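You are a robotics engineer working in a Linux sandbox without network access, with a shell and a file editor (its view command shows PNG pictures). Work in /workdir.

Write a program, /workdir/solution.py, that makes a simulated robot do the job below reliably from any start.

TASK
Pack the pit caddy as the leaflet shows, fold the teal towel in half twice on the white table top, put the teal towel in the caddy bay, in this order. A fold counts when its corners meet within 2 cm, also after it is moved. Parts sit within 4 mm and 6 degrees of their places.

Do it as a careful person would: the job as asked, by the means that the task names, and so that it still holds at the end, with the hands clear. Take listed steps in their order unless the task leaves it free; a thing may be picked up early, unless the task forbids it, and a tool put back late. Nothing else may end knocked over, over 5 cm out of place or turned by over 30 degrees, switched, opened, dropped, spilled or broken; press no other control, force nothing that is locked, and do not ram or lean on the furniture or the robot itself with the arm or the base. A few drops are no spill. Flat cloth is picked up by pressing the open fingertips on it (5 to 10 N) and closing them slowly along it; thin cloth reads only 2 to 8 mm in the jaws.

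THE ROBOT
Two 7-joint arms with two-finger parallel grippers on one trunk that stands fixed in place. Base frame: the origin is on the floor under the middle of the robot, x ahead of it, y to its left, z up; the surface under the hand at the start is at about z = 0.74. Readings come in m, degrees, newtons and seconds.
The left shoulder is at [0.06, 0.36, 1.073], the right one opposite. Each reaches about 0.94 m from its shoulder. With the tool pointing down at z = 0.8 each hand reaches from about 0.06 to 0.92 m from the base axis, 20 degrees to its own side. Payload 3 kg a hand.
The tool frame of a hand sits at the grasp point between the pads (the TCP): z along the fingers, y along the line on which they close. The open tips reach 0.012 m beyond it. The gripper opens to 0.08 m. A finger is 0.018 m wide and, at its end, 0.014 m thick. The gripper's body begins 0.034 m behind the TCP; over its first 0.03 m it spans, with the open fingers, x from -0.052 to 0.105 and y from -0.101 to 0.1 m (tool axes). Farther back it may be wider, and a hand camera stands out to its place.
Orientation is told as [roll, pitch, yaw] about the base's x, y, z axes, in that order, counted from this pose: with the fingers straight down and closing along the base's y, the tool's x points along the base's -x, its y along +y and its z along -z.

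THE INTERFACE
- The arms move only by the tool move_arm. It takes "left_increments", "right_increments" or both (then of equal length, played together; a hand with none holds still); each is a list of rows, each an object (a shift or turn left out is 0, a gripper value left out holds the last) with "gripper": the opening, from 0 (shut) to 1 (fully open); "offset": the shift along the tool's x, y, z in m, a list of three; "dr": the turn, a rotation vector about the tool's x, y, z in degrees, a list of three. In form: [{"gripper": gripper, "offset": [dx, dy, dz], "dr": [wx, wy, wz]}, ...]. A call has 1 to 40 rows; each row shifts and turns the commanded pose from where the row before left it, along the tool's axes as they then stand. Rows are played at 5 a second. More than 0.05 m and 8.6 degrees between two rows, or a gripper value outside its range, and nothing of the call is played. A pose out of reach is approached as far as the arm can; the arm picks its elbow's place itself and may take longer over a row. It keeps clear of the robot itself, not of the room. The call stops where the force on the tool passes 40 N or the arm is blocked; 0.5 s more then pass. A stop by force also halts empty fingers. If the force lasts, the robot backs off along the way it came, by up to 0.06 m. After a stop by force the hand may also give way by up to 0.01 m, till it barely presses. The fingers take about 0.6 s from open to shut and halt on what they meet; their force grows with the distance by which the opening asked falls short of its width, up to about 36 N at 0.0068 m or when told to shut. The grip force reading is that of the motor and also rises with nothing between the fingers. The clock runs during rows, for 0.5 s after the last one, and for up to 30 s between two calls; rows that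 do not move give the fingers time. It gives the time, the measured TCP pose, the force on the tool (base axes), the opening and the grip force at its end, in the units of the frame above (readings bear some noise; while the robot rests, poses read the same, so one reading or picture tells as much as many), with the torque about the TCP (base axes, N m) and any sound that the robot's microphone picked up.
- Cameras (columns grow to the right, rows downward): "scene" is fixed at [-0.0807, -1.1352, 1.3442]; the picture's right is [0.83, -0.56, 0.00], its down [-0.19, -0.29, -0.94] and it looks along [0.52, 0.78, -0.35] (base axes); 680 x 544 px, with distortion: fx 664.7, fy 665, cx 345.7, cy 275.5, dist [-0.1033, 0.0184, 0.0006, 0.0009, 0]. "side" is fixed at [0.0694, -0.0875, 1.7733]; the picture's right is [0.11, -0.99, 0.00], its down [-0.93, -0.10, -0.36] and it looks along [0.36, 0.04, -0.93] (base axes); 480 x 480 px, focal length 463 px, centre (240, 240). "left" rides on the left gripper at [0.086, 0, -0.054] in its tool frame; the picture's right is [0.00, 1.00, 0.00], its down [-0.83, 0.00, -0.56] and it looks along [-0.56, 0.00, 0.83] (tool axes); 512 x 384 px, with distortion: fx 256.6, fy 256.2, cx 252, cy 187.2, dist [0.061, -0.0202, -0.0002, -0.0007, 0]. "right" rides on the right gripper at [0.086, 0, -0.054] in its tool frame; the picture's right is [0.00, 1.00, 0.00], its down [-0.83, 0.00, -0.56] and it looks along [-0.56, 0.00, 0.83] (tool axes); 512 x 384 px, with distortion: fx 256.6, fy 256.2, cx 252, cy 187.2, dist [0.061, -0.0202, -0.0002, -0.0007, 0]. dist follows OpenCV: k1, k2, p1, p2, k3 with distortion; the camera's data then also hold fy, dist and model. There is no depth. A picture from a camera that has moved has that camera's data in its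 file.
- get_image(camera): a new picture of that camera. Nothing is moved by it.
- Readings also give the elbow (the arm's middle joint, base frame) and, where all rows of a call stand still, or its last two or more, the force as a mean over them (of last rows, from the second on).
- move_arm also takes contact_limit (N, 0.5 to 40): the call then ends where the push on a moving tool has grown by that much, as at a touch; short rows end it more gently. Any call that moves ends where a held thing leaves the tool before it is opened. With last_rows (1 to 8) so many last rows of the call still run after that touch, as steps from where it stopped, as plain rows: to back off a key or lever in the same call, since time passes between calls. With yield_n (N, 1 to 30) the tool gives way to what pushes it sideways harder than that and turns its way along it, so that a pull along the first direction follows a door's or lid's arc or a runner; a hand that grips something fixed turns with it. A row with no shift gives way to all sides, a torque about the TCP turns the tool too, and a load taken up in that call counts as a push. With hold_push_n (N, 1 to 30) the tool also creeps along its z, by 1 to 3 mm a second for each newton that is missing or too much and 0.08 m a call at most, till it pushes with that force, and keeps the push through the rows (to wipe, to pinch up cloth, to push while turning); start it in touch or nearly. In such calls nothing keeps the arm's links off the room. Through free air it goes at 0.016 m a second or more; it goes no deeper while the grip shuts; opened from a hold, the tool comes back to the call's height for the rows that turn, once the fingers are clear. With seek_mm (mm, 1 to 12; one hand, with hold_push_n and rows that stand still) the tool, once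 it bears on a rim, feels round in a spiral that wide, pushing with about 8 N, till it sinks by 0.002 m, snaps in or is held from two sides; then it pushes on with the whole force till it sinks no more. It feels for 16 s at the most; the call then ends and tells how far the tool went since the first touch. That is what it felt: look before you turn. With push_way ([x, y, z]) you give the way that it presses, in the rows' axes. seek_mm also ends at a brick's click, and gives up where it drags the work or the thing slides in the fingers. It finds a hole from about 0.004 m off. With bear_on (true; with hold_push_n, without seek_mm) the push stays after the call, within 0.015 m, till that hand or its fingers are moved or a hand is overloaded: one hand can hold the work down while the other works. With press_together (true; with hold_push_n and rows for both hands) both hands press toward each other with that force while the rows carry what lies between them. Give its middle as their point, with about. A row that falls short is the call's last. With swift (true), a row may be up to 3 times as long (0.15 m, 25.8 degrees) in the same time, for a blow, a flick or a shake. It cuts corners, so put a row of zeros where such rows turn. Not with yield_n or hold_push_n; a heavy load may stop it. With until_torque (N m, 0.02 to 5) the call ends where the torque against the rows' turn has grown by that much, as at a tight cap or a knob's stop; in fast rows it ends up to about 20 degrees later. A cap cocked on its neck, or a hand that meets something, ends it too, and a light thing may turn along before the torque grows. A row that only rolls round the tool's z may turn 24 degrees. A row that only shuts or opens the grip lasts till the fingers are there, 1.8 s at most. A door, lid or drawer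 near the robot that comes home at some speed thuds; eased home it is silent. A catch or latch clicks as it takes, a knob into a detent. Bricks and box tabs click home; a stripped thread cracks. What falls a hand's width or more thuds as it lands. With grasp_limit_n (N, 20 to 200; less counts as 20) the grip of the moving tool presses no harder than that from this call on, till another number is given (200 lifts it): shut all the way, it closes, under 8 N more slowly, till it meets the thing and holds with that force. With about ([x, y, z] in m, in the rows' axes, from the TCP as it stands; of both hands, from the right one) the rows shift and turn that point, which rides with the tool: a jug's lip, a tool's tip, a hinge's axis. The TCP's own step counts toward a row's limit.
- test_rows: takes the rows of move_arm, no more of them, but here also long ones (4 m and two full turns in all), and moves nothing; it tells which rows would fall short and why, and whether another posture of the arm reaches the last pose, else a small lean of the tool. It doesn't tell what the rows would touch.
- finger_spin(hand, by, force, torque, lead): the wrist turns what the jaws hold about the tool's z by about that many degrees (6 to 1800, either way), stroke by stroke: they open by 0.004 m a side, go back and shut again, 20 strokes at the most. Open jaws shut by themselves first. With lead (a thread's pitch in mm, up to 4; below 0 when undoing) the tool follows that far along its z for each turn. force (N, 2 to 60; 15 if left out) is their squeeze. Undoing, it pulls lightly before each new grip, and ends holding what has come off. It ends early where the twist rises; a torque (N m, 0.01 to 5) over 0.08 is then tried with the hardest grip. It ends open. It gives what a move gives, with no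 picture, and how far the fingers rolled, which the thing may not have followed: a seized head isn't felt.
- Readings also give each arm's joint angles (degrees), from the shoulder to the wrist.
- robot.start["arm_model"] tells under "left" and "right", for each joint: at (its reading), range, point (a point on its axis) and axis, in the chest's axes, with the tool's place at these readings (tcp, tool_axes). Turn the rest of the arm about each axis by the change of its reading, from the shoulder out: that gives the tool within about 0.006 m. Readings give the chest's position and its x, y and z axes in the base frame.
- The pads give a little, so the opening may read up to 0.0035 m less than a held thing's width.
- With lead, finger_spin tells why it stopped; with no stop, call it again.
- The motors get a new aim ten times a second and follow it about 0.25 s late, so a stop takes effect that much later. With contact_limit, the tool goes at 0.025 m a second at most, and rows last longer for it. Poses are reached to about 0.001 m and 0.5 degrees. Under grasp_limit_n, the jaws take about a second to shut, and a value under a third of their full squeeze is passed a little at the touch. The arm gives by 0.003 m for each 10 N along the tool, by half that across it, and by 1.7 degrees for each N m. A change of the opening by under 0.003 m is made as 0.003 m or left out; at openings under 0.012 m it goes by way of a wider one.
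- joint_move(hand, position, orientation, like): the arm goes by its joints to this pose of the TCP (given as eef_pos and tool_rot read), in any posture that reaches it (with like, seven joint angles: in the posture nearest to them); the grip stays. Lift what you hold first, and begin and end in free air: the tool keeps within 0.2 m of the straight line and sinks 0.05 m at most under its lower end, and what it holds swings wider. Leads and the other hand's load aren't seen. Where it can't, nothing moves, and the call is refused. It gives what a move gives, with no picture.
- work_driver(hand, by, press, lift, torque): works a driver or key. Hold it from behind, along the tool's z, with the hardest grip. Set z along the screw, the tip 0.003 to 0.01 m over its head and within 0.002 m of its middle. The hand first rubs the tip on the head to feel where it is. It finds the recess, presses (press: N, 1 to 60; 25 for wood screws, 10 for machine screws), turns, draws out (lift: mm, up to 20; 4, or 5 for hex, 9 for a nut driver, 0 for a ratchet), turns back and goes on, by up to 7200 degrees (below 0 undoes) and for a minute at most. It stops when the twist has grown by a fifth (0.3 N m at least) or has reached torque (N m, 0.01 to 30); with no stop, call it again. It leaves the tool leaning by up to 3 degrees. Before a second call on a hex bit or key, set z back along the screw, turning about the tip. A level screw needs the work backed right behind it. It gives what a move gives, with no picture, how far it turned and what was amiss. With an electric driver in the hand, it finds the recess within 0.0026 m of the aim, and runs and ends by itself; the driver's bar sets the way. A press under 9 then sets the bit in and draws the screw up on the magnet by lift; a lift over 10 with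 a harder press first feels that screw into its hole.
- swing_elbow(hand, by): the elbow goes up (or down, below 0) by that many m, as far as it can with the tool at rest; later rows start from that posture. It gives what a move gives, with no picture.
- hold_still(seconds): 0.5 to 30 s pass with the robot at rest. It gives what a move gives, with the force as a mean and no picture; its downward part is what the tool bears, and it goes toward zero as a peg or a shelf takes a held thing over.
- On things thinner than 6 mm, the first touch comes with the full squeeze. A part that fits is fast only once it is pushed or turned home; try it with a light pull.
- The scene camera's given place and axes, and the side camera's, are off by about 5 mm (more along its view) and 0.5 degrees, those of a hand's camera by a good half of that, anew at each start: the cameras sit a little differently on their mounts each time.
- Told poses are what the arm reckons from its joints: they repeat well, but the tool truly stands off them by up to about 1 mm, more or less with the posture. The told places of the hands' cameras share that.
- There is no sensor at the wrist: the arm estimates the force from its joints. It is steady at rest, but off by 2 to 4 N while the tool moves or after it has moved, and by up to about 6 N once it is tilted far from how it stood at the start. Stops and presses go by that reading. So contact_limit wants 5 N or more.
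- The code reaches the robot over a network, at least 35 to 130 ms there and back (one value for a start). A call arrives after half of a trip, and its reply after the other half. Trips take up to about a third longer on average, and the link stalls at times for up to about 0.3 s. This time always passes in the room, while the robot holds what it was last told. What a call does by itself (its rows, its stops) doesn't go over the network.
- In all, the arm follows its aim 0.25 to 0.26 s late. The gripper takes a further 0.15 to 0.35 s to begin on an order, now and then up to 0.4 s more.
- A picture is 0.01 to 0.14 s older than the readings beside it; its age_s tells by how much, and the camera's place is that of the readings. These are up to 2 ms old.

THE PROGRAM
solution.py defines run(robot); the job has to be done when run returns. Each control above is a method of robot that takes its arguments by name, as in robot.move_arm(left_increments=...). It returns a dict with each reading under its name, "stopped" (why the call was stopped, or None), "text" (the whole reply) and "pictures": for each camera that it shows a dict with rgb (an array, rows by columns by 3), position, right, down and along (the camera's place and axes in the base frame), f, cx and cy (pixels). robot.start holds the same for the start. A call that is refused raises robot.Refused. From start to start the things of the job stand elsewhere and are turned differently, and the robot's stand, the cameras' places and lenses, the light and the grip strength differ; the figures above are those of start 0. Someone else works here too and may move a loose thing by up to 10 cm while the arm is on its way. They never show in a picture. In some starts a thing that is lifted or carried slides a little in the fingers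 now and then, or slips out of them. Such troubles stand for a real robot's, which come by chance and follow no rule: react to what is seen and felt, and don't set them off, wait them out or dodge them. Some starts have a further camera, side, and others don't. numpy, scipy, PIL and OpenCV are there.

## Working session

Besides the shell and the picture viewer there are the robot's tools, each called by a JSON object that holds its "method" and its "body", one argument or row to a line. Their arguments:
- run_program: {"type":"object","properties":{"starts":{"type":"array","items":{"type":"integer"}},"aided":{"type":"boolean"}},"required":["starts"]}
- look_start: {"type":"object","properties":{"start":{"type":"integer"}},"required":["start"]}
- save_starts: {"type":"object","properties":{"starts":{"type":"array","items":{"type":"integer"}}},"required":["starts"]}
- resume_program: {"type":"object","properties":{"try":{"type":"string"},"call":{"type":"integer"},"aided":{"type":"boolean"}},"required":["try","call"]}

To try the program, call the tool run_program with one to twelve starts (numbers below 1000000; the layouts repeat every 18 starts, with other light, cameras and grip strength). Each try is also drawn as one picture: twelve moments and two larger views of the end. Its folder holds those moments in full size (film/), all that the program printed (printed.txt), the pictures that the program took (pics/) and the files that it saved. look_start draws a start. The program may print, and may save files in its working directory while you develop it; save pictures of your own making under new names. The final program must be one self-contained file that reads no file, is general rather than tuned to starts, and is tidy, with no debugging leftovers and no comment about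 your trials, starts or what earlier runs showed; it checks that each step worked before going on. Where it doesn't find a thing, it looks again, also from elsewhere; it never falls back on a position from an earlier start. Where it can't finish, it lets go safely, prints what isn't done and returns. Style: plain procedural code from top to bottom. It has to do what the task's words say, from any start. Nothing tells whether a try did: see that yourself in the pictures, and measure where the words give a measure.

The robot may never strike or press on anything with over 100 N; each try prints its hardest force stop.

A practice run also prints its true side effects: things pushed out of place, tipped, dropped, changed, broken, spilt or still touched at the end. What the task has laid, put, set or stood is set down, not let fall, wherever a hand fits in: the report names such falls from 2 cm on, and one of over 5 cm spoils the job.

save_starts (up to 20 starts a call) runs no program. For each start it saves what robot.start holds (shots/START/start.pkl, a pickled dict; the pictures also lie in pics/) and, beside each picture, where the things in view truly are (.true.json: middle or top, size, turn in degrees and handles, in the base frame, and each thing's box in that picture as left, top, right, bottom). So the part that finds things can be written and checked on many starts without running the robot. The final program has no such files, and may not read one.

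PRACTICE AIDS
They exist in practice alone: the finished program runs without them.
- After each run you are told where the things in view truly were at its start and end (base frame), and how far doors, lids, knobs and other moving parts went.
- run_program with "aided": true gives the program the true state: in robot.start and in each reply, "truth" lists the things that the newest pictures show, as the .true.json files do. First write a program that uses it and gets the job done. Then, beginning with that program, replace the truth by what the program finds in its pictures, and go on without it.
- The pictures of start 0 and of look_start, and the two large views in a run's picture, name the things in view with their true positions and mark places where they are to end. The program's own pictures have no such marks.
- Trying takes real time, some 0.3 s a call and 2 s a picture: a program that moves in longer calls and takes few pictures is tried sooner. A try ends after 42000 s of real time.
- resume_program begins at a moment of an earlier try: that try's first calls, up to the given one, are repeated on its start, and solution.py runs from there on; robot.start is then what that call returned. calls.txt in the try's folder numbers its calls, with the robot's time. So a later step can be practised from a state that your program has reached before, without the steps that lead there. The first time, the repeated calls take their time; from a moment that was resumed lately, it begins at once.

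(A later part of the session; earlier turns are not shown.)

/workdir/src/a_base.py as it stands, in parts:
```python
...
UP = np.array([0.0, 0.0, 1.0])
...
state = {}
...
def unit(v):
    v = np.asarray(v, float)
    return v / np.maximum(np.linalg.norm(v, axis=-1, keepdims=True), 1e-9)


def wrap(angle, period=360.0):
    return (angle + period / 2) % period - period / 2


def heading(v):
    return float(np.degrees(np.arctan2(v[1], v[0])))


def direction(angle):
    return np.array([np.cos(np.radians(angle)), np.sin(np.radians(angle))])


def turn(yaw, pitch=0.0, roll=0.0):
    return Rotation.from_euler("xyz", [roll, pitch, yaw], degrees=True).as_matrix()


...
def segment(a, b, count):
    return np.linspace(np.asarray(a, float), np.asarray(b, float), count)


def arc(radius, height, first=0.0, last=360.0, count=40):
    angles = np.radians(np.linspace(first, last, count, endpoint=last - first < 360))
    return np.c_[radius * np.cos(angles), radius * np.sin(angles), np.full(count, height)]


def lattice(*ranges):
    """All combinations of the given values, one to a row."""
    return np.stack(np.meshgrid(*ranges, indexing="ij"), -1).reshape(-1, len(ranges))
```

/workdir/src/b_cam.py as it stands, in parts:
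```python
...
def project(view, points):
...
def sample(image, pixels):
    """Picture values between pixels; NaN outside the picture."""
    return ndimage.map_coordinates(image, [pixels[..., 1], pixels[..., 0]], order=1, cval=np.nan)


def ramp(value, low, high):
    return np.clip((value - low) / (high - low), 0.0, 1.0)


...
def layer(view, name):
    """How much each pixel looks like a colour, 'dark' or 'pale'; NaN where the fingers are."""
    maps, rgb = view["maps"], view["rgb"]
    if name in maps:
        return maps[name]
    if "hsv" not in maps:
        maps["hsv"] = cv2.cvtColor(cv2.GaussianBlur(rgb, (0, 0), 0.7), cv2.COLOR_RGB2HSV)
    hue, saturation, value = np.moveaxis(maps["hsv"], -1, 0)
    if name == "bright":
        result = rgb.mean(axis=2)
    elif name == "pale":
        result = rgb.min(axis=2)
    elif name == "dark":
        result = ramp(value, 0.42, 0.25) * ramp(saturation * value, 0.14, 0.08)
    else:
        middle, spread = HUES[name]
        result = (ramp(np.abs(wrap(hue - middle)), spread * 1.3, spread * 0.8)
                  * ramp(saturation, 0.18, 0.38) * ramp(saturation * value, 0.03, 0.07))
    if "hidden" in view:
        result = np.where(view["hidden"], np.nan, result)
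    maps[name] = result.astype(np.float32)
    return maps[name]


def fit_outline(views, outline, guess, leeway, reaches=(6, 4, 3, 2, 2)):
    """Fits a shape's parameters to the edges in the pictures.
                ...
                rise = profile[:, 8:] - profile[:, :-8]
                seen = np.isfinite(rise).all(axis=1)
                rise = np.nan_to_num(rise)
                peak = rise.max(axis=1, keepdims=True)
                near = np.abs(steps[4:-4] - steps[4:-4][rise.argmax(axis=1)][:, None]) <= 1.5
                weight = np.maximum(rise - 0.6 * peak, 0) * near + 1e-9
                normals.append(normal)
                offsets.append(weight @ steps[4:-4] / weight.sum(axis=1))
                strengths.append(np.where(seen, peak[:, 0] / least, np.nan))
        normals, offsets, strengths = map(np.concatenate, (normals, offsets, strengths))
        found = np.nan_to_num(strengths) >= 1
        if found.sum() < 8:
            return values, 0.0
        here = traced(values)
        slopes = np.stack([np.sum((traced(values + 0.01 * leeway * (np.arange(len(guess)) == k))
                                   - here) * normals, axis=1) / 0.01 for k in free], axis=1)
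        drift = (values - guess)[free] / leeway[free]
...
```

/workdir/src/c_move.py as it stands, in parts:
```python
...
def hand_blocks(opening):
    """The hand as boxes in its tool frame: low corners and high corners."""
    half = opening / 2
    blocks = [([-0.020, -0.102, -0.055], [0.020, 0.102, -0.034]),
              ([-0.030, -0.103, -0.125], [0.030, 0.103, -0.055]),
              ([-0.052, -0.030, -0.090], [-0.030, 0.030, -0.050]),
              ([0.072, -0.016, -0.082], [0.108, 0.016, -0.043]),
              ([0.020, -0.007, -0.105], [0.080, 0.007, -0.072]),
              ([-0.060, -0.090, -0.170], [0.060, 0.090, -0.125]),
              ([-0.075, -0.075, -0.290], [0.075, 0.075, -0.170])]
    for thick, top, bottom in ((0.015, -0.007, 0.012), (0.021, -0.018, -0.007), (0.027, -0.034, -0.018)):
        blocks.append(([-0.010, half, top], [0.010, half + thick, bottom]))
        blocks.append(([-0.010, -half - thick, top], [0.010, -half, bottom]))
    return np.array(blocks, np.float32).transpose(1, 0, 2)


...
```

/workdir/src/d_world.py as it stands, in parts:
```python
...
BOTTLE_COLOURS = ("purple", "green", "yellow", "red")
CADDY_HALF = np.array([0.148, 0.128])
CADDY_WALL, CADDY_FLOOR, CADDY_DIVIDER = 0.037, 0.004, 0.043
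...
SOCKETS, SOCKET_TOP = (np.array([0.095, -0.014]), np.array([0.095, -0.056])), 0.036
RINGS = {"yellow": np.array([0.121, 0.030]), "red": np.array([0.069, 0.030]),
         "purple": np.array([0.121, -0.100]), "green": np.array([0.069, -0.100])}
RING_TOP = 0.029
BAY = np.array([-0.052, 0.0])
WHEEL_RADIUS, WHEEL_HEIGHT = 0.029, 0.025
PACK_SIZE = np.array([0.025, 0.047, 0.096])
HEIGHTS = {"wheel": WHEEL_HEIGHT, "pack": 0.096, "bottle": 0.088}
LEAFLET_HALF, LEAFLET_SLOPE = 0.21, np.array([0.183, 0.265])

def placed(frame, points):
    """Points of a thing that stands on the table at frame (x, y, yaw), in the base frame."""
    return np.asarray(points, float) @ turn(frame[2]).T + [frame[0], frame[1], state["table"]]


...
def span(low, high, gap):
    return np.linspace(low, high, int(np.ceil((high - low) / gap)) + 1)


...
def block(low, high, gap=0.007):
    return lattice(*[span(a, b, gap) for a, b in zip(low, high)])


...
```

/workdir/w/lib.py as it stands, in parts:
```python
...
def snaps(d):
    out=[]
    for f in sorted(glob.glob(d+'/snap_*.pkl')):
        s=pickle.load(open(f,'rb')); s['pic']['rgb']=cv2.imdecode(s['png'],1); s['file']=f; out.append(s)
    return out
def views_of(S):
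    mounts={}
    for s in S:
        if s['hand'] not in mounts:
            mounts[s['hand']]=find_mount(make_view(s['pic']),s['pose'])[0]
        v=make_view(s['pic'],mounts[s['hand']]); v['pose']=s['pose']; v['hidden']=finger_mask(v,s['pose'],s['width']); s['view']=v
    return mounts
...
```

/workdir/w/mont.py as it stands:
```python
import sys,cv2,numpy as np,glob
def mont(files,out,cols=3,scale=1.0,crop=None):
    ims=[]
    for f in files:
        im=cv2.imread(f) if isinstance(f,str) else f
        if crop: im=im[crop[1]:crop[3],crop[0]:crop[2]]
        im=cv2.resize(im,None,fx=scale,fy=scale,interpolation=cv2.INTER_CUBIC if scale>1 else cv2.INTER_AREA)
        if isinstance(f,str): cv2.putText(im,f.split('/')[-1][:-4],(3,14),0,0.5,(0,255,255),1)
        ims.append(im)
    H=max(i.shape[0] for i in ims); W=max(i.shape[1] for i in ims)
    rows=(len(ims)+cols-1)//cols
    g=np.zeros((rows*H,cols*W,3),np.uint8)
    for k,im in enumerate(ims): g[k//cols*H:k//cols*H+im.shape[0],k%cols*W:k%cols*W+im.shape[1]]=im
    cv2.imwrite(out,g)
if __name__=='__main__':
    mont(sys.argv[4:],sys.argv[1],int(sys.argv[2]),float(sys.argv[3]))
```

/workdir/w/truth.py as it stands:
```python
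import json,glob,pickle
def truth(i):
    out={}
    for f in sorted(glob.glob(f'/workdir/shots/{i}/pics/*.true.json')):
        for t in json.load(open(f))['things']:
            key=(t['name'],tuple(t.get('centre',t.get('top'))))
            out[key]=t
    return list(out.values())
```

View /workdir/w/a.png

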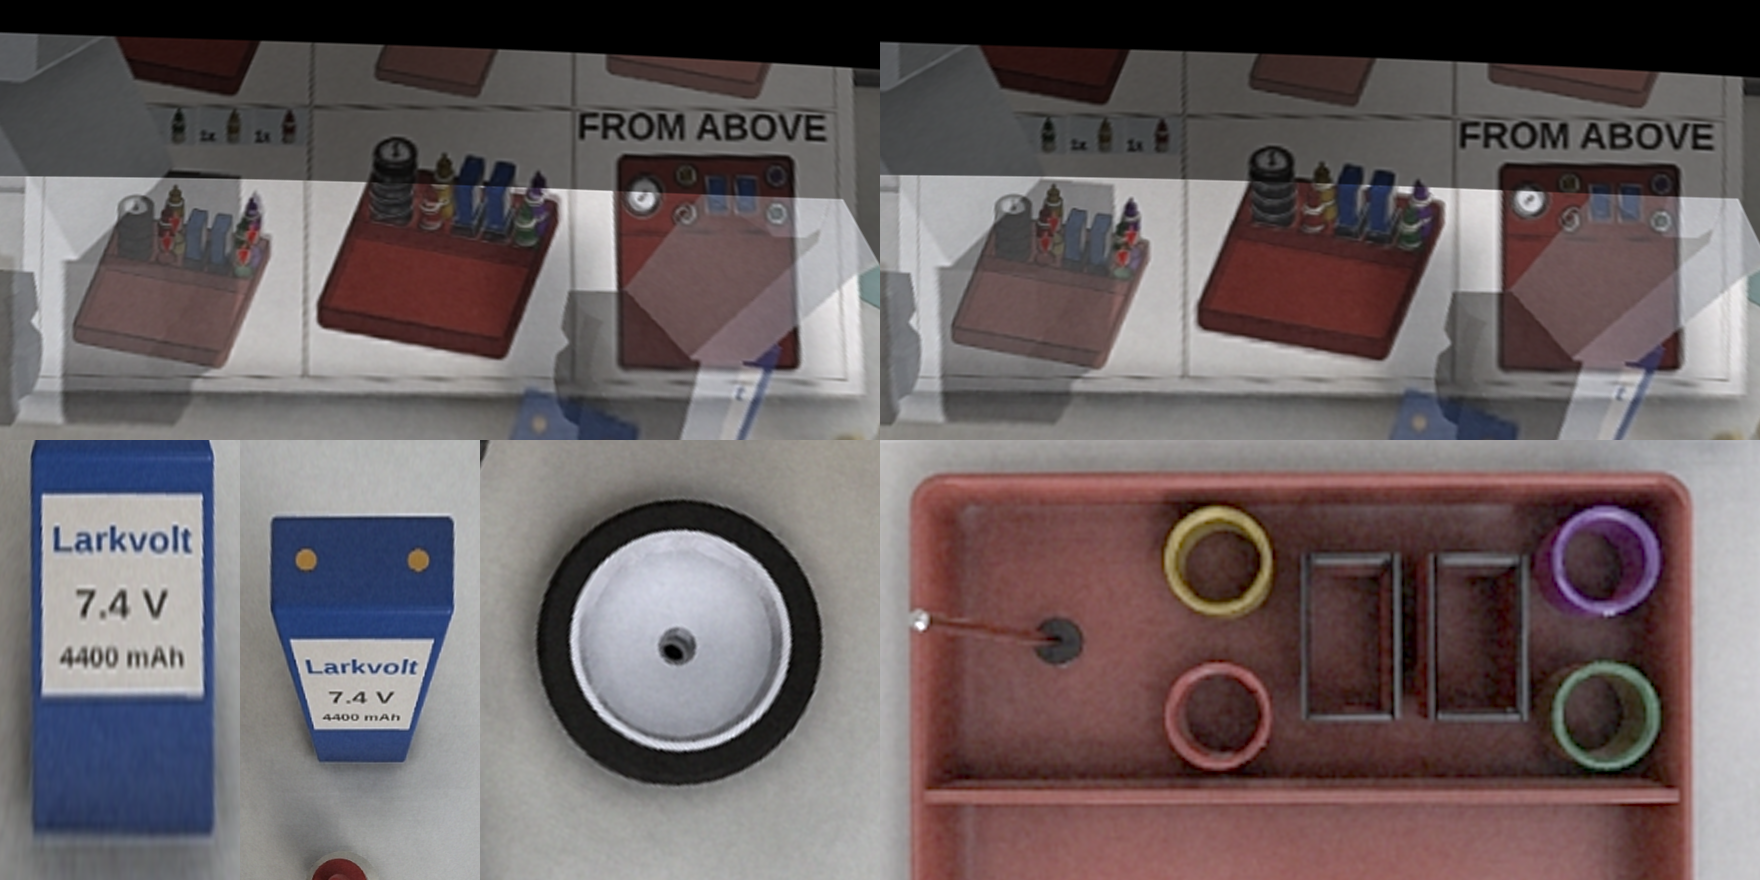

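```bash
cd /workdir; python3 - <<'E'
s=open('src/d_world.py').read()
s=s.replace("LEAFLET_HALF, LEAFLET_SLOPE = 0.21, np.array([0.183, 0.265])","LEAFLET_HALF, LEAFLET_SLOPE = 0.21, np.array([0.150, 0.263])")
open('src/d_world.py','w').write(s)
s=open('src/c_move.py').read()
s=s.replace("""              ([0.020, -0.007, -0.105], [0.080, 0.007, -0.072]),
""","""              ([0.030, -0.007, -0.105], [0.060, 0.007, -0.079]),
              ([0.060, -0.007, -0.090], [0.080, 0.007, -0.069]),
""").replace("((0.015, -0.007, 0.012), (0.021, -0.018, -0.007), (0.027, -0.034, -0.018))","((0.015, -0.008, 0.012), (0.019, -0.014, -0.008), (0.023, -0.02, -0.014),\n                               (0.027, -0.034, -0.02))")
open('src/c_move.py','w').write(s)
E
cat > src/e_find.py <<'E'


# ---------------------------------------------------------------- finding the rigid things

def likeness(views, groups, feet, axes):
    """How well each pose (feet, axes) of a thing agrees with the views, from 0 to 1.

    A group is (points, their normals, layer name, whether that layer should be high).
    """
    product = np.ones(len(feet))
    for points, normals, name, wanted in groups:
        total, weight = np.zeros(len(feet)), np.full(len(feet), 1e-6)
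        where = feet[:, None] + points @ axes.transpose(0, 2, 1)
        facing = normals @ axes.transpose(0, 2, 1)
        for view in views:
            value = sample(layer(view, name), project(view, where))
            share = np.maximum(np.sum(facing * unit(view["at"] - where), axis=-1) - 0.15, 0) * np.isfinite(value)
            total += np.sum(share * np.nan_to_num(value if wanted else 1 - value), axis=1)
            weight += share.sum(axis=1)
        product *= total / np.maximum(weight, 0.03 * len(points))
    return product


def flat(points):
    return np.asarray(points, float), np.tile(UP, (len(points), 1))


def round_side(radius, heights, count=12):
    points = np.vstack([arc(radius, z, count=count) for z in heights])
    return points, unit(points * [1, 1, 0])


def joined(*patches):
    return np.vstack([patch[0] for patch in patches]), np.vstack([patch[1] for patch in patches])


def box_face(axis, sign, points):
    points = np.insert(np.asarray(points, float), axis, sign * PACK_SIZE[axis] / 2, axis=1)
    return points + UP * PACK_SIZE[2] / 2, np.tile(sign * np.eye(3)[axis], (len(points), 1))


def part_looks(kind, colour):
    """Patches on a part's surface and what they look like."""
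    if kind == "wheel":
        tyre, dish = arc(0.0255, WHEEL_HEIGHT, count=16), arc(0.016, WHEEL_HEIGHT - 0.002, count=12)
        under = [(points * [1, 1, -1] + UP * WHEEL_HEIGHT, -flat(points)[1]) for points in (tyre, dish)]
        return [(*joined(flat(tyre), under[0], round_side(WHEEL_RADIUS, [0.007, 0.018])), "dark", True),
                (*joined(flat(dish), under[1]), "white", True)]
    if kind == "pack":
        faces = [box_face(1, sign, lattice([-0.009, 0.009], [-0.043, -0.02, 0.02, 0.043])) for sign in (-1, 1)]
        faces += [box_face(2, sign, lattice([-0.009, 0.009], [-0.02, -0.007, 0.007, 0.02])) for sign in (-1, 1)]
        faces += [box_face(0, sign, lattice([-0.02, 0.0, 0.02], [-0.043, -0.02, 0.043])) for sign in (-1, 1)]
        labels = [box_face(0, sign, lattice([-0.015, 0.0, 0.015], [-0.007, 0.019, 0.035])) for sign in (-1, 1)]
        corners = lattice([-0.021, 0.021], [-0.032, 0.032], [0.096])
        return [(*joined(*faces), colour, True), (*joined(*labels, flat(corners)), colour, False)]
    cap = joined(round_side(0.008, [0.063, 0.071], 8), flat(arc(0.005, 0.074, count=8)))
    shoulder = arc(0.0125, 0.0545, count=12)
    plain = joined(round_side(0.014, [0.008, 0.022]), (shoulder, unit(shoulder * [1, 1, 0] + 0.015 * UP)))
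    return [(*joined(cap, round_side(0.0135, [0.035, 0.045])), colour, True), (*cap, colour, True),
            (*plain, "white", True)]


def part_edges(kind, colour, foot, axes, view):
    """The edges by which a part is fitted in a view."""
    eye = (view["at"] - foot) @ axes
    toward = heading(eye)
    edges = []

    def add(points, shift, name="pale", least=0.12):
        edges.append((project(view, foot + points @ axes.T), project(view, foot + (points + shift) @ axes.T),
                      name, least))

    def outward(points):
        return unit(points * [1, 1, 0]) * 0.001

    if kind == "wheel":
        face = WHEEL_HEIGHT if eye[2] > WHEEL_HEIGHT / 2 else 0.0
        dish = arc(DISH_RADIUS, face, count=72)
        add(dish, -outward(dish), least=0.25)
    elif kind == "pack":
        sign = np.sign(eye[0])
        label = np.c_[np.full(4, sign * PACK_SIZE[0] / 2), LABEL]
        for a, b in zip(label, np.roll(label, 1, axis=0)):
            add(segment(a, b, 12)[1:-1], (label.mean(axis=0) - (a + b) / 2) * 0.05, least=0.2)
        shows = np.sign(eye - UP * PACK_SIZE[2] / 2) * (np.abs(eye - UP * PACK_SIZE[2] / 2) > PACK_SIZE / 2)
        for along in range(3):
            i, j = (along + 1) % 3, (along + 2) % 3
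            for a, b in lattice([-1, 1], [-1, 1]):
                corner = a * np.eye(3)[i] + b * np.eye(3)[j]
                line = (corner * (PACK_SIZE / 2 - PACK_ROUNDING) + UP * PACK_SIZE[2] / 2
                        + segment(-0.4, 0.4, 10)[:, None] * PACK_SIZE[along] * np.eye(3)[along])
                add(line, -corner * 0.001, colour, 0.35 if (shows[i] == a) != (shows[j] == b) else np.inf)
    else:
        wide = np.degrees(np.arccos(min(0.014 / np.hypot(*eye[:2]), 0.9))) * 0.8
        add(arc(0.014, BAND[1], toward - wide, toward + wide, 14), UP * 0.001)
        add(arc(0.014, BAND[0], toward - wide, toward + wide, 14), -UP * 0.001)
        add(arc(0.0086, CAP[0], toward - 65, toward + 65, 10), -UP * 0.001)
        for sign in (-1, 1):
            side = np.r_[direction(toward + sign * wide / 0.8), 0]
            add(segment(BAND[0] + 0.002, BAND[1] - 0.002, 8)[:, None] * UP + 0.014 * side, -0.001 * side, colour, 0.3)
            add(segment(CAP[0] + 0.003, CAP[1] - 0.002, 6)[:, None] * UP + 0.0086 * side, -0.001 * side, colour, 0.3)
            add(segment(0.004, BAND[0] - 0.003, 10)[:, None] * UP + 0.014 * side, -0.001 * side, least=0.25)
    return edges


def refit(views, part, leeway=(0.004, 0.004, 0, 0, 0, 5), frame=np.eye(3), reaches=(6, 4, 3, 2)):
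    """The part fitted to the views' edges, and the share of them that it meets.

    Leeway is given as three shifts along and three turns about the axes of the frame.
    """
    pivot = part["foot"] + part["axes"] @ UP * HEIGHTS[part["kind"]] * 0.7

    def posed(change):
        twist = Rotation.from_rotvec(frame @ change[3:], degrees=True).as_matrix()
        return pivot + frame @ change[:3] + twist @ (part["foot"] - pivot), twist @ part["axes"]

    def outline(change, view):
        return part_edges(part["kind"], part["colour"], *posed(change), view)

    change, share = fit_outline(views, outline, np.zeros(6), leeway, reaches)
    foot, axes = posed(change)
    return {**part, "foot": foot, "axes": axes}, share


def part_likeness(views, part):
    looks = part_looks(part["kind"], part["colour"])
    return float(likeness(views, looks, part["foot"][None], part["axes"][None])[0])


def middle_of(part):
    return part["foot"] + part["axes"] @ UP * HEIGHTS[part["kind"]] / 2


def resting_poses(kind, upright):
    """The ways in which a part can rest on a level: its axes and the height of its middle."""
    if upright:
        ways = [(np.eye(3), HEIGHTS[kind] / 2, 180 if kind == "pack" else 1)]
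    elif kind == "pack":
        ways = [(turn(0, 90), PACK_SIZE[0] / 2, 360), (turn(0, 0, 90), PACK_SIZE[1] / 2, 360)]
    else:
        ways = [(turn(0, 90), WHEEL_RADIUS if kind == "wheel" else 0.014, 180 if kind == "wheel" else 360)]
    return [(turn(yaw) @ axes, height) for axes, height, turns in ways for yaw in range(0, turns, 12)]


def find_parts(views, kind, colour, count, cells, upright=True):
    """Up to count parts of a kind, resting on these cells (points on a level), best first."""
    near = np.zeros(len(cells), bool)
    for view in views:
        gap = cv2.distanceTransform(np.uint8(~(layer(view, colour) > 0.6)), cv2.DIST_L2, 3)
        where = cells + UP * (HEIGHTS[kind] * 0.8 if upright else 0.02)
        slack = 0.026 if kind == "wheel" else 0.003 if upright else 0.015
        near |= sample(gap, project(view, where)) < slack * view["focal"][0] / np.linalg.norm(where - view["at"], axis=1)
    cells = cells[near]
    if not len(cells):
        return []
    looks, ways = part_looks(kind, colour), resting_poses(kind, upright)
    feet = np.array([cells + UP * height - axes @ UP * HEIGHTS[kind] / 2 for axes, height in ways])
    scores = np.array([likeness(views, looks, foot, np.tile(axes, (len(cells), 1, 1)))
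                       for foot, (axes, _) in zip(feet, ways)])
    found = []
    for _ in range(count + 2):
        way, cell = np.unravel_index(scores.argmax(), scores.shape)
        if scores[way, cell] < 0.15:
            break
        part, share = refit(views, {"kind": kind, "colour": colour, "foot": feet[way, cell], "axes": ways[way][0]})
        found.append({**part, "score": part_likeness(views, part) * share})
        scores[:, np.linalg.norm(cells - cells[cell], axis=1) < (0.045 if kind == "wheel" else 0.026)] = 0
    return sorted((part for part in found if part["score"] > 0.15), key=lambda part: -part["score"])[:count]


def caddy_edges(frame, view):
    edges = []

    def add(points, shift, name, least):
        edges.append((project(view, placed(frame, points)), project(view, placed(frame, points + shift)), name, least))

    for spot in RINGS.values():
        for radius, way in ((RING_RADII[1], -1), (RING_RADII[0], 1)):
            circle = arc(radius, RING_TOP, count=24)
            add(circle + np.r_[spot, 0], way * unit(circle * [1, 1, 0]) / 1000, "strong", 0.035)
    eye = (view["at"] - placed(frame, np.zeros(3))) @ turn(frame[2])
    for axis, sign in lattice([0, 1], [-1, 1]):
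        out, along = sign * np.eye(3)[axis], np.eye(3)[1 - axis]
        line = out * CADDY_HALF[axis] + segment(-0.88, 0.88, 24)[:, None] * along * CADDY_HALF[1 - axis]
        add(line + UP * (CADDY_WALL - RIM_DROP), out / 1000, "pale", 0.2 if eye @ out < CADDY_HALF[axis] else np.inf)
    return edges


def refit_caddy(views, frame, reaches=(6, 4, 3, 2)):
    return fit_outline(views, caddy_edges, frame, [0.004, 0.004, 2.0], reaches)


def find_caddy(views):
    """The caddy's place and yaw, or None."""
    cells = block([0.1, -0.9, state["table"] + 0.02], [1.0, 0.9, state["table"] + 0.02], 0.005)
    rows = len(np.unique(cells[:, 0]))
    red = np.nan_to_num(np.array([sample(layer(view, "red"), project(view, cells)) for view in views])).max(axis=0)
    mass = ndimage.uniform_filter(red.reshape(rows, -1), 50).ravel()
    middle = cells[mass.argmax()]
    inner = lattice(span(-0.138, 0.138, 0.046), span(-0.118, 0.118, 0.04), [0.03])
    inner = inner[(np.abs(inner[:, :2]) > CADDY_HALF - 0.02).any(axis=1)]
    looks = [(*flat(inner), "white", False), (*flat(inner * [1.17, 1.2, 1]), "red", False)]
    looks += [(*flat(np.vstack([arc(0.016, RING_TOP, count=6) + np.r_[spot, 0] for spot in SOCKETS])), "red", False),
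              (*flat(lattice([-0.12, -0.05, 0.02], [-0.1, 0, 0.1], [0.01])), "red", True)]
    frames = lattice(span(-0.06, 0.06, 0.008), span(-0.06, 0.06, 0.008), np.arange(-180, 180, 5.0))
    frames[:, :2] += middle[:2]
    feet = np.c_[frames[:, :2], np.full(len(frames), state["table"])]
    scores = likeness(views, looks, feet, Rotation.from_euler("z", frames[:, 2:], degrees=True).as_matrix())
    best = frames[scores.argmax()]
    fits = [refit_caddy(views, best + [0, 0, flip], (8, 6, 4, 3, 2)) for flip in (0, 180)]
    frame, share = max(fits, key=lambda fit: fit[1])
    return np.r_[frame[:2], wrap(frame[2])] if share > 0.35 else None


def find_leaflet(views):
    """The middle of the leaflet's foot and its yaw, from its six red pictures; or None."""
    def on_sheet(spots):
        spots = np.array(spots, float)
        return (np.c_[0.5 * spots[:, 1], spots[:, 0], 0.866 * spots[:, 1]], np.tile([-0.866, 0, 0.5], (len(spots), 1)))

    pictures = [lattice([left - wide, left, left + wide], [up - 0.01, up + 0.01]) for left, up, wide in
                ((0.145, 0.043, 0.022), (0.008, 0.05, 0.035), (-0.135, 0.035, 0.036), (-0.135, 0.07, 0.036),
                 (0.145, 0.178, 0.03), (0.0, 0.17, 0.016), (-0.13, 0.173, 0.026))]
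    blank = np.vstack([lattice([0.195, 0.08, -0.075, -0.193], [0.03, 0.06, 0.165]),
                       lattice([0.145, 0.0, -0.135], [0.004, 0.139])])
    looks = [(*on_sheet(np.vstack(pictures)), "red", True), (*on_sheet(blank), "red", False)]
    frames = lattice(span(0.45, 1.0, 0.012), span(-0.6, 0.8, 0.015), [-24, -12, 0, 12, 24])
    for reach in ((0.015, 0.02, 10), (0.005, 0.005, 2), None):
        feet = np.c_[frames[:, :2], np.full(len(frames), state["table"])]
        scores = likeness(views, looks, feet, Rotation.from_euler("z", frames[:, 2:], degrees=True).as_matrix())
        frame = frames[scores.argmax()]
        if reach:
            frames = frame + lattice(*[np.linspace(-r, r, 9) for r in reach])
    return frame if scores.max() > 0.4 else None
E
python3 - <<'E'
s=open('/workdir/src/d_world.py').read()
s=s.replace("RING_TOP = 0.029\n","RING_TOP, RING_RADII, RIM_DROP = 0.029, (0.0150, 0.0180), 0.001\n")
s=s.replace("PACK_SIZE = np.array([0.025, 0.047, 0.096])\n","""DISH_RADIUS = 0.022
PACK_SIZE, PACK_ROUNDING = np.array([0.025, 0.047, 0.096]), 0.0004
LABEL = np.array([[-0.0202, 0.036], [0.0202, 0.036], [0.0202, 0.0865], [-0.0202, 0.0865]])
BAND, CAP = (0.030, 0.050), (0.058, 0.074)
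""")
open('/workdir/src/d_world.py','w').write(s)
s=open('/workdir/src/b_cam.py').read()
s=s.replace("""    elif name == "dark":""","""    elif name == "strong":
        result = rgb.max(axis=2)
    elif name == "white":
        result = ramp(value, 0.3, 0.45) * ramp(saturation, 0.38, 0.24)
    elif name == "dark":""")
s=s.replace("strengths.append(np.where(seen, peak[:, 0] / least, np.nan))","strengths.append(np.where(seen & np.isfinite(least), peak[:, 0] / least, np.nan))")
open('/workdir/src/b_cam.py','w').write(s)
E
cat > w/t1.py <<'E'
exec(open('w/lib.py').read())
import time
for d in sys.argv[1:]:
    S=snaps(d); views_of(S); state['table']=0.74
    N={t['name']:t for s in S[:2] for t in s['truth']}
    t=time.time(); c=find_caddy([S[0]['view']]); print('caddy',c,N['pit caddy']['centre'],round(time.time()-t,1))
    for i in (2,3,4): print(' refit',refit_caddy([S[i]['view']],c))
    t=time.time(); l=N['leaflet']; print('leaflet',find_leaflet([S[0]['view'],S[4]['view']]),np.array(l['centre'][:2])-0.0965*direction(l['yaw']+90),l['yaw']+90,round(time.time()-t,1))
    cells=block([c[0]-.2,c[1]-.55,.74],[c[0]+.33,c[1]+.2,.74],.004); cells=cells[(np.abs(cells[:,:2]-c[:2])>CADDY_HALF+.01).any(1)]
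    T=[p for p in map(as_part,S[4]['truth']) if p]; V=[S[4]['view'],S[5]['view']]
    for kind,col,n in [('wheel','dark',4),('pack','blue',2)]+[('bottle',k,1) for k in BOTTLE_COLOURS]:
        t=time.time(); F=find_parts(V,kind,col,n+1,cells); out=[]
        for p in F:
            q=min([q for q in T if q['colour']==col],key=lambda q:np.linalg.norm(q['foot']-p['foot']))
            out.append((((p['foot']-q['foot'])*1e3)[:2].round(1).tolist(),round(wrap(heading(p['axes'][:,0])-q['yaw'],180),1) if kind=='pack' else '',round(float(p['score']),2)))
        print(kind,col,out,round(time.time()-t,1))
    for s in S:
        if s['tag'] in ('above','near','held'):
            T=[p for p in map(as_part,s['truth']) if p]; q=min(T,key=lambda q:np.linalg.norm(q['foot'][:2]-s['pose'][:2])-q['foot'][2]*.1)
            if s['tag']!='held': p,sh=refit([s['view']],q); p2,_=refit([s['view']],q,(.004,.004,.004,0,0,5))
            else: p,sh=refit([s['view']],q,(.003,.001,.005,.5,3,.5),turn(s['pose'][5])); p2=p
            Y=turn(s['pose'][5])
            print(s['tag'],q['colour'],((p['foot']-q['foot'])@Y*1e3).round(1),((p2['foot']-q['foot'])@Y*1e3).round(1),np.degrees(p['axes'][:,2]@Y)[:2].round(1),round(sh,2),round(part_likeness([s['view']],p),2),end=' | ' if s['tag']!='held' else '\n')
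E
python3 w/t1.py runs/004_start3 runs/004_start0
```

```text
caddy None [0.46, 0.48, 0.799] 0.4Traceback (most recent call last):
  File "/workdir/w/t1.py", line 7, in <module>
    for i in (2,3,4): print(' refit',refit_caddy([S[i]['view']],c))
                                     ~~~~~~~~~~~^^^^^^^^^^^^^^^^^^
  File "/workdir/src/e_find.py", line 190, in refit_caddy
    return fit_outline(views, caddy_edges, frame, [0.004, 0.004, 2.0], reaches)
  File "/workdir/src/b_cam.py", line 112, in fit_outline
    for pixels, high_side, name, least in outline(values, view):
                                          ~~~~~~~^^^^^^^^^^^^^^
  File "/workdir/src/e_find.py", line 180, in caddy_edges
    add(circle + np.r_[spot, 0], way * unit(circle * [1, 1, 0]) / 1000, "strong", 0.035)
    ~~~^^^^^^^^^^^^^^^^^^^^^^^^^^^^^^^^^^^^^^^^^^^^^^^^^^^^^^^^^^^^^^^^^^^^^^^^^^^^^^^^^
  File "/workdir/src/e_find.py", line 175, in add
    edges.append((project(view, placed(frame, points)), project(view, placed(frame, points + shift)), name, least))
                                ~~~~~~^^^^^^^^^^^^^^^
  File "/workdir/src/d_world.py", line 25, in placed
    return np.asarray(points, float) @ turn(frame[2]).T + [frame[0], frame[1], state["table"]]
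                                            ~~~~~^^^
IndexError: too many indices for array: array is 0-dimensional, but 1 were indexed
```

```bash
cd /workdir && ls -la . src w runs
```

```text
.:
total 64
drwxr-xr-x  8 agent agent  4096 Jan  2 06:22 .
drwxr-xr-x 22 root  root   4096 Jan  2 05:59 ..
drwxr-xr-x  2 agent agent  4096 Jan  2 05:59 pics
drwxr-xr-x  6 agent agent  4096 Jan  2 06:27 runs
drwxr-xr-x 20 agent agent  4096 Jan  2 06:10 shots
-rw-r--r--  1 agent agent 26299 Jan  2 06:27 solution.py
drwxr-xr-x  2 agent agent  4096 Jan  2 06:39 src
drwxr-xr-x  3 agent agent  4096 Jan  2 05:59 start0
drwxr-xr-x  2 agent agent  4096 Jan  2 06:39 w

runs:
total 24
drwxr-xr-x 6 agent agent 4096 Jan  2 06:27 .
drwxr-xr-x 8 agent agent 4096 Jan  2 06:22 ..
drwxr-xr-x 4 agent agent 4096 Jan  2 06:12 002_start0
drwxr-xr-x 4 agent agent 4096 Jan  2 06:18 003_start0
drwxr-xr-x 4 agent agent 4096 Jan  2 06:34 004_start0
drwxr-xr-x 4 agent agent 4096 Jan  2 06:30 004_start3

src:
total 52
drwxr-xr-x 2 agent agent  4096 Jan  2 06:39 .
drwxr-xr-x 8 agent agent  4096 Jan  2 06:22 ..
-rw-r--r-- 1 agent agent  1621 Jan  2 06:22 a_base.py
-rw-r--r-- 1 agent agent  9214 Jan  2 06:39 b_cam.py
-rw-r--r-- 1 agent agent  5528 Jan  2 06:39 c_move.py
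-rw-r--r-- 1 agent agent  3482 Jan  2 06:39 d_world.py
-rw-r--r-- 1 agent agent 12464 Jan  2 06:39 e_find.py

w:
total 17692
drwxr-xr-x 2 agent agent    4096 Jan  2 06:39 .
drwxr-xr-x 8 agent agent    4096 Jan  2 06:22 ..
-rw-r--r-- 1 agent agent 1745770 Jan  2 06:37 a.png
-rw-r--r-- 1 agent agent    6975 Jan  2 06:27 aided1.py
-rw-r--r-- 1 agent agent  977069 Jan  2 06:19 b.png
-rw-r--r-- 1 agent agent    1465 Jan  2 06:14 cam.py
-rw-r--r-- 1 agent agent    1663 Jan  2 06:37 lib.py
-rw-r--r-- 1 agent agent     810 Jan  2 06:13 mont.py
-rw-r--r-- 1 agent agent    2883 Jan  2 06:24 padfit.py
-rw-r--r-- 1 agent agent 4464282 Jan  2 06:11 scene0.png
-rw-r--r-- 1 agent agent 4588810 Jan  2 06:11 scene1.png
-rw-r--r-- 1 agent agent 3166873 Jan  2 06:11 side0.png
-rw-r--r-- 1 agent agent 3118750 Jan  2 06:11 side1.png
-rw-r--r-- 1 agent agent    1962 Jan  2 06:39 t1.py
-rw-r--r-- 1 agent agent     285 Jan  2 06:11 truth.py
```

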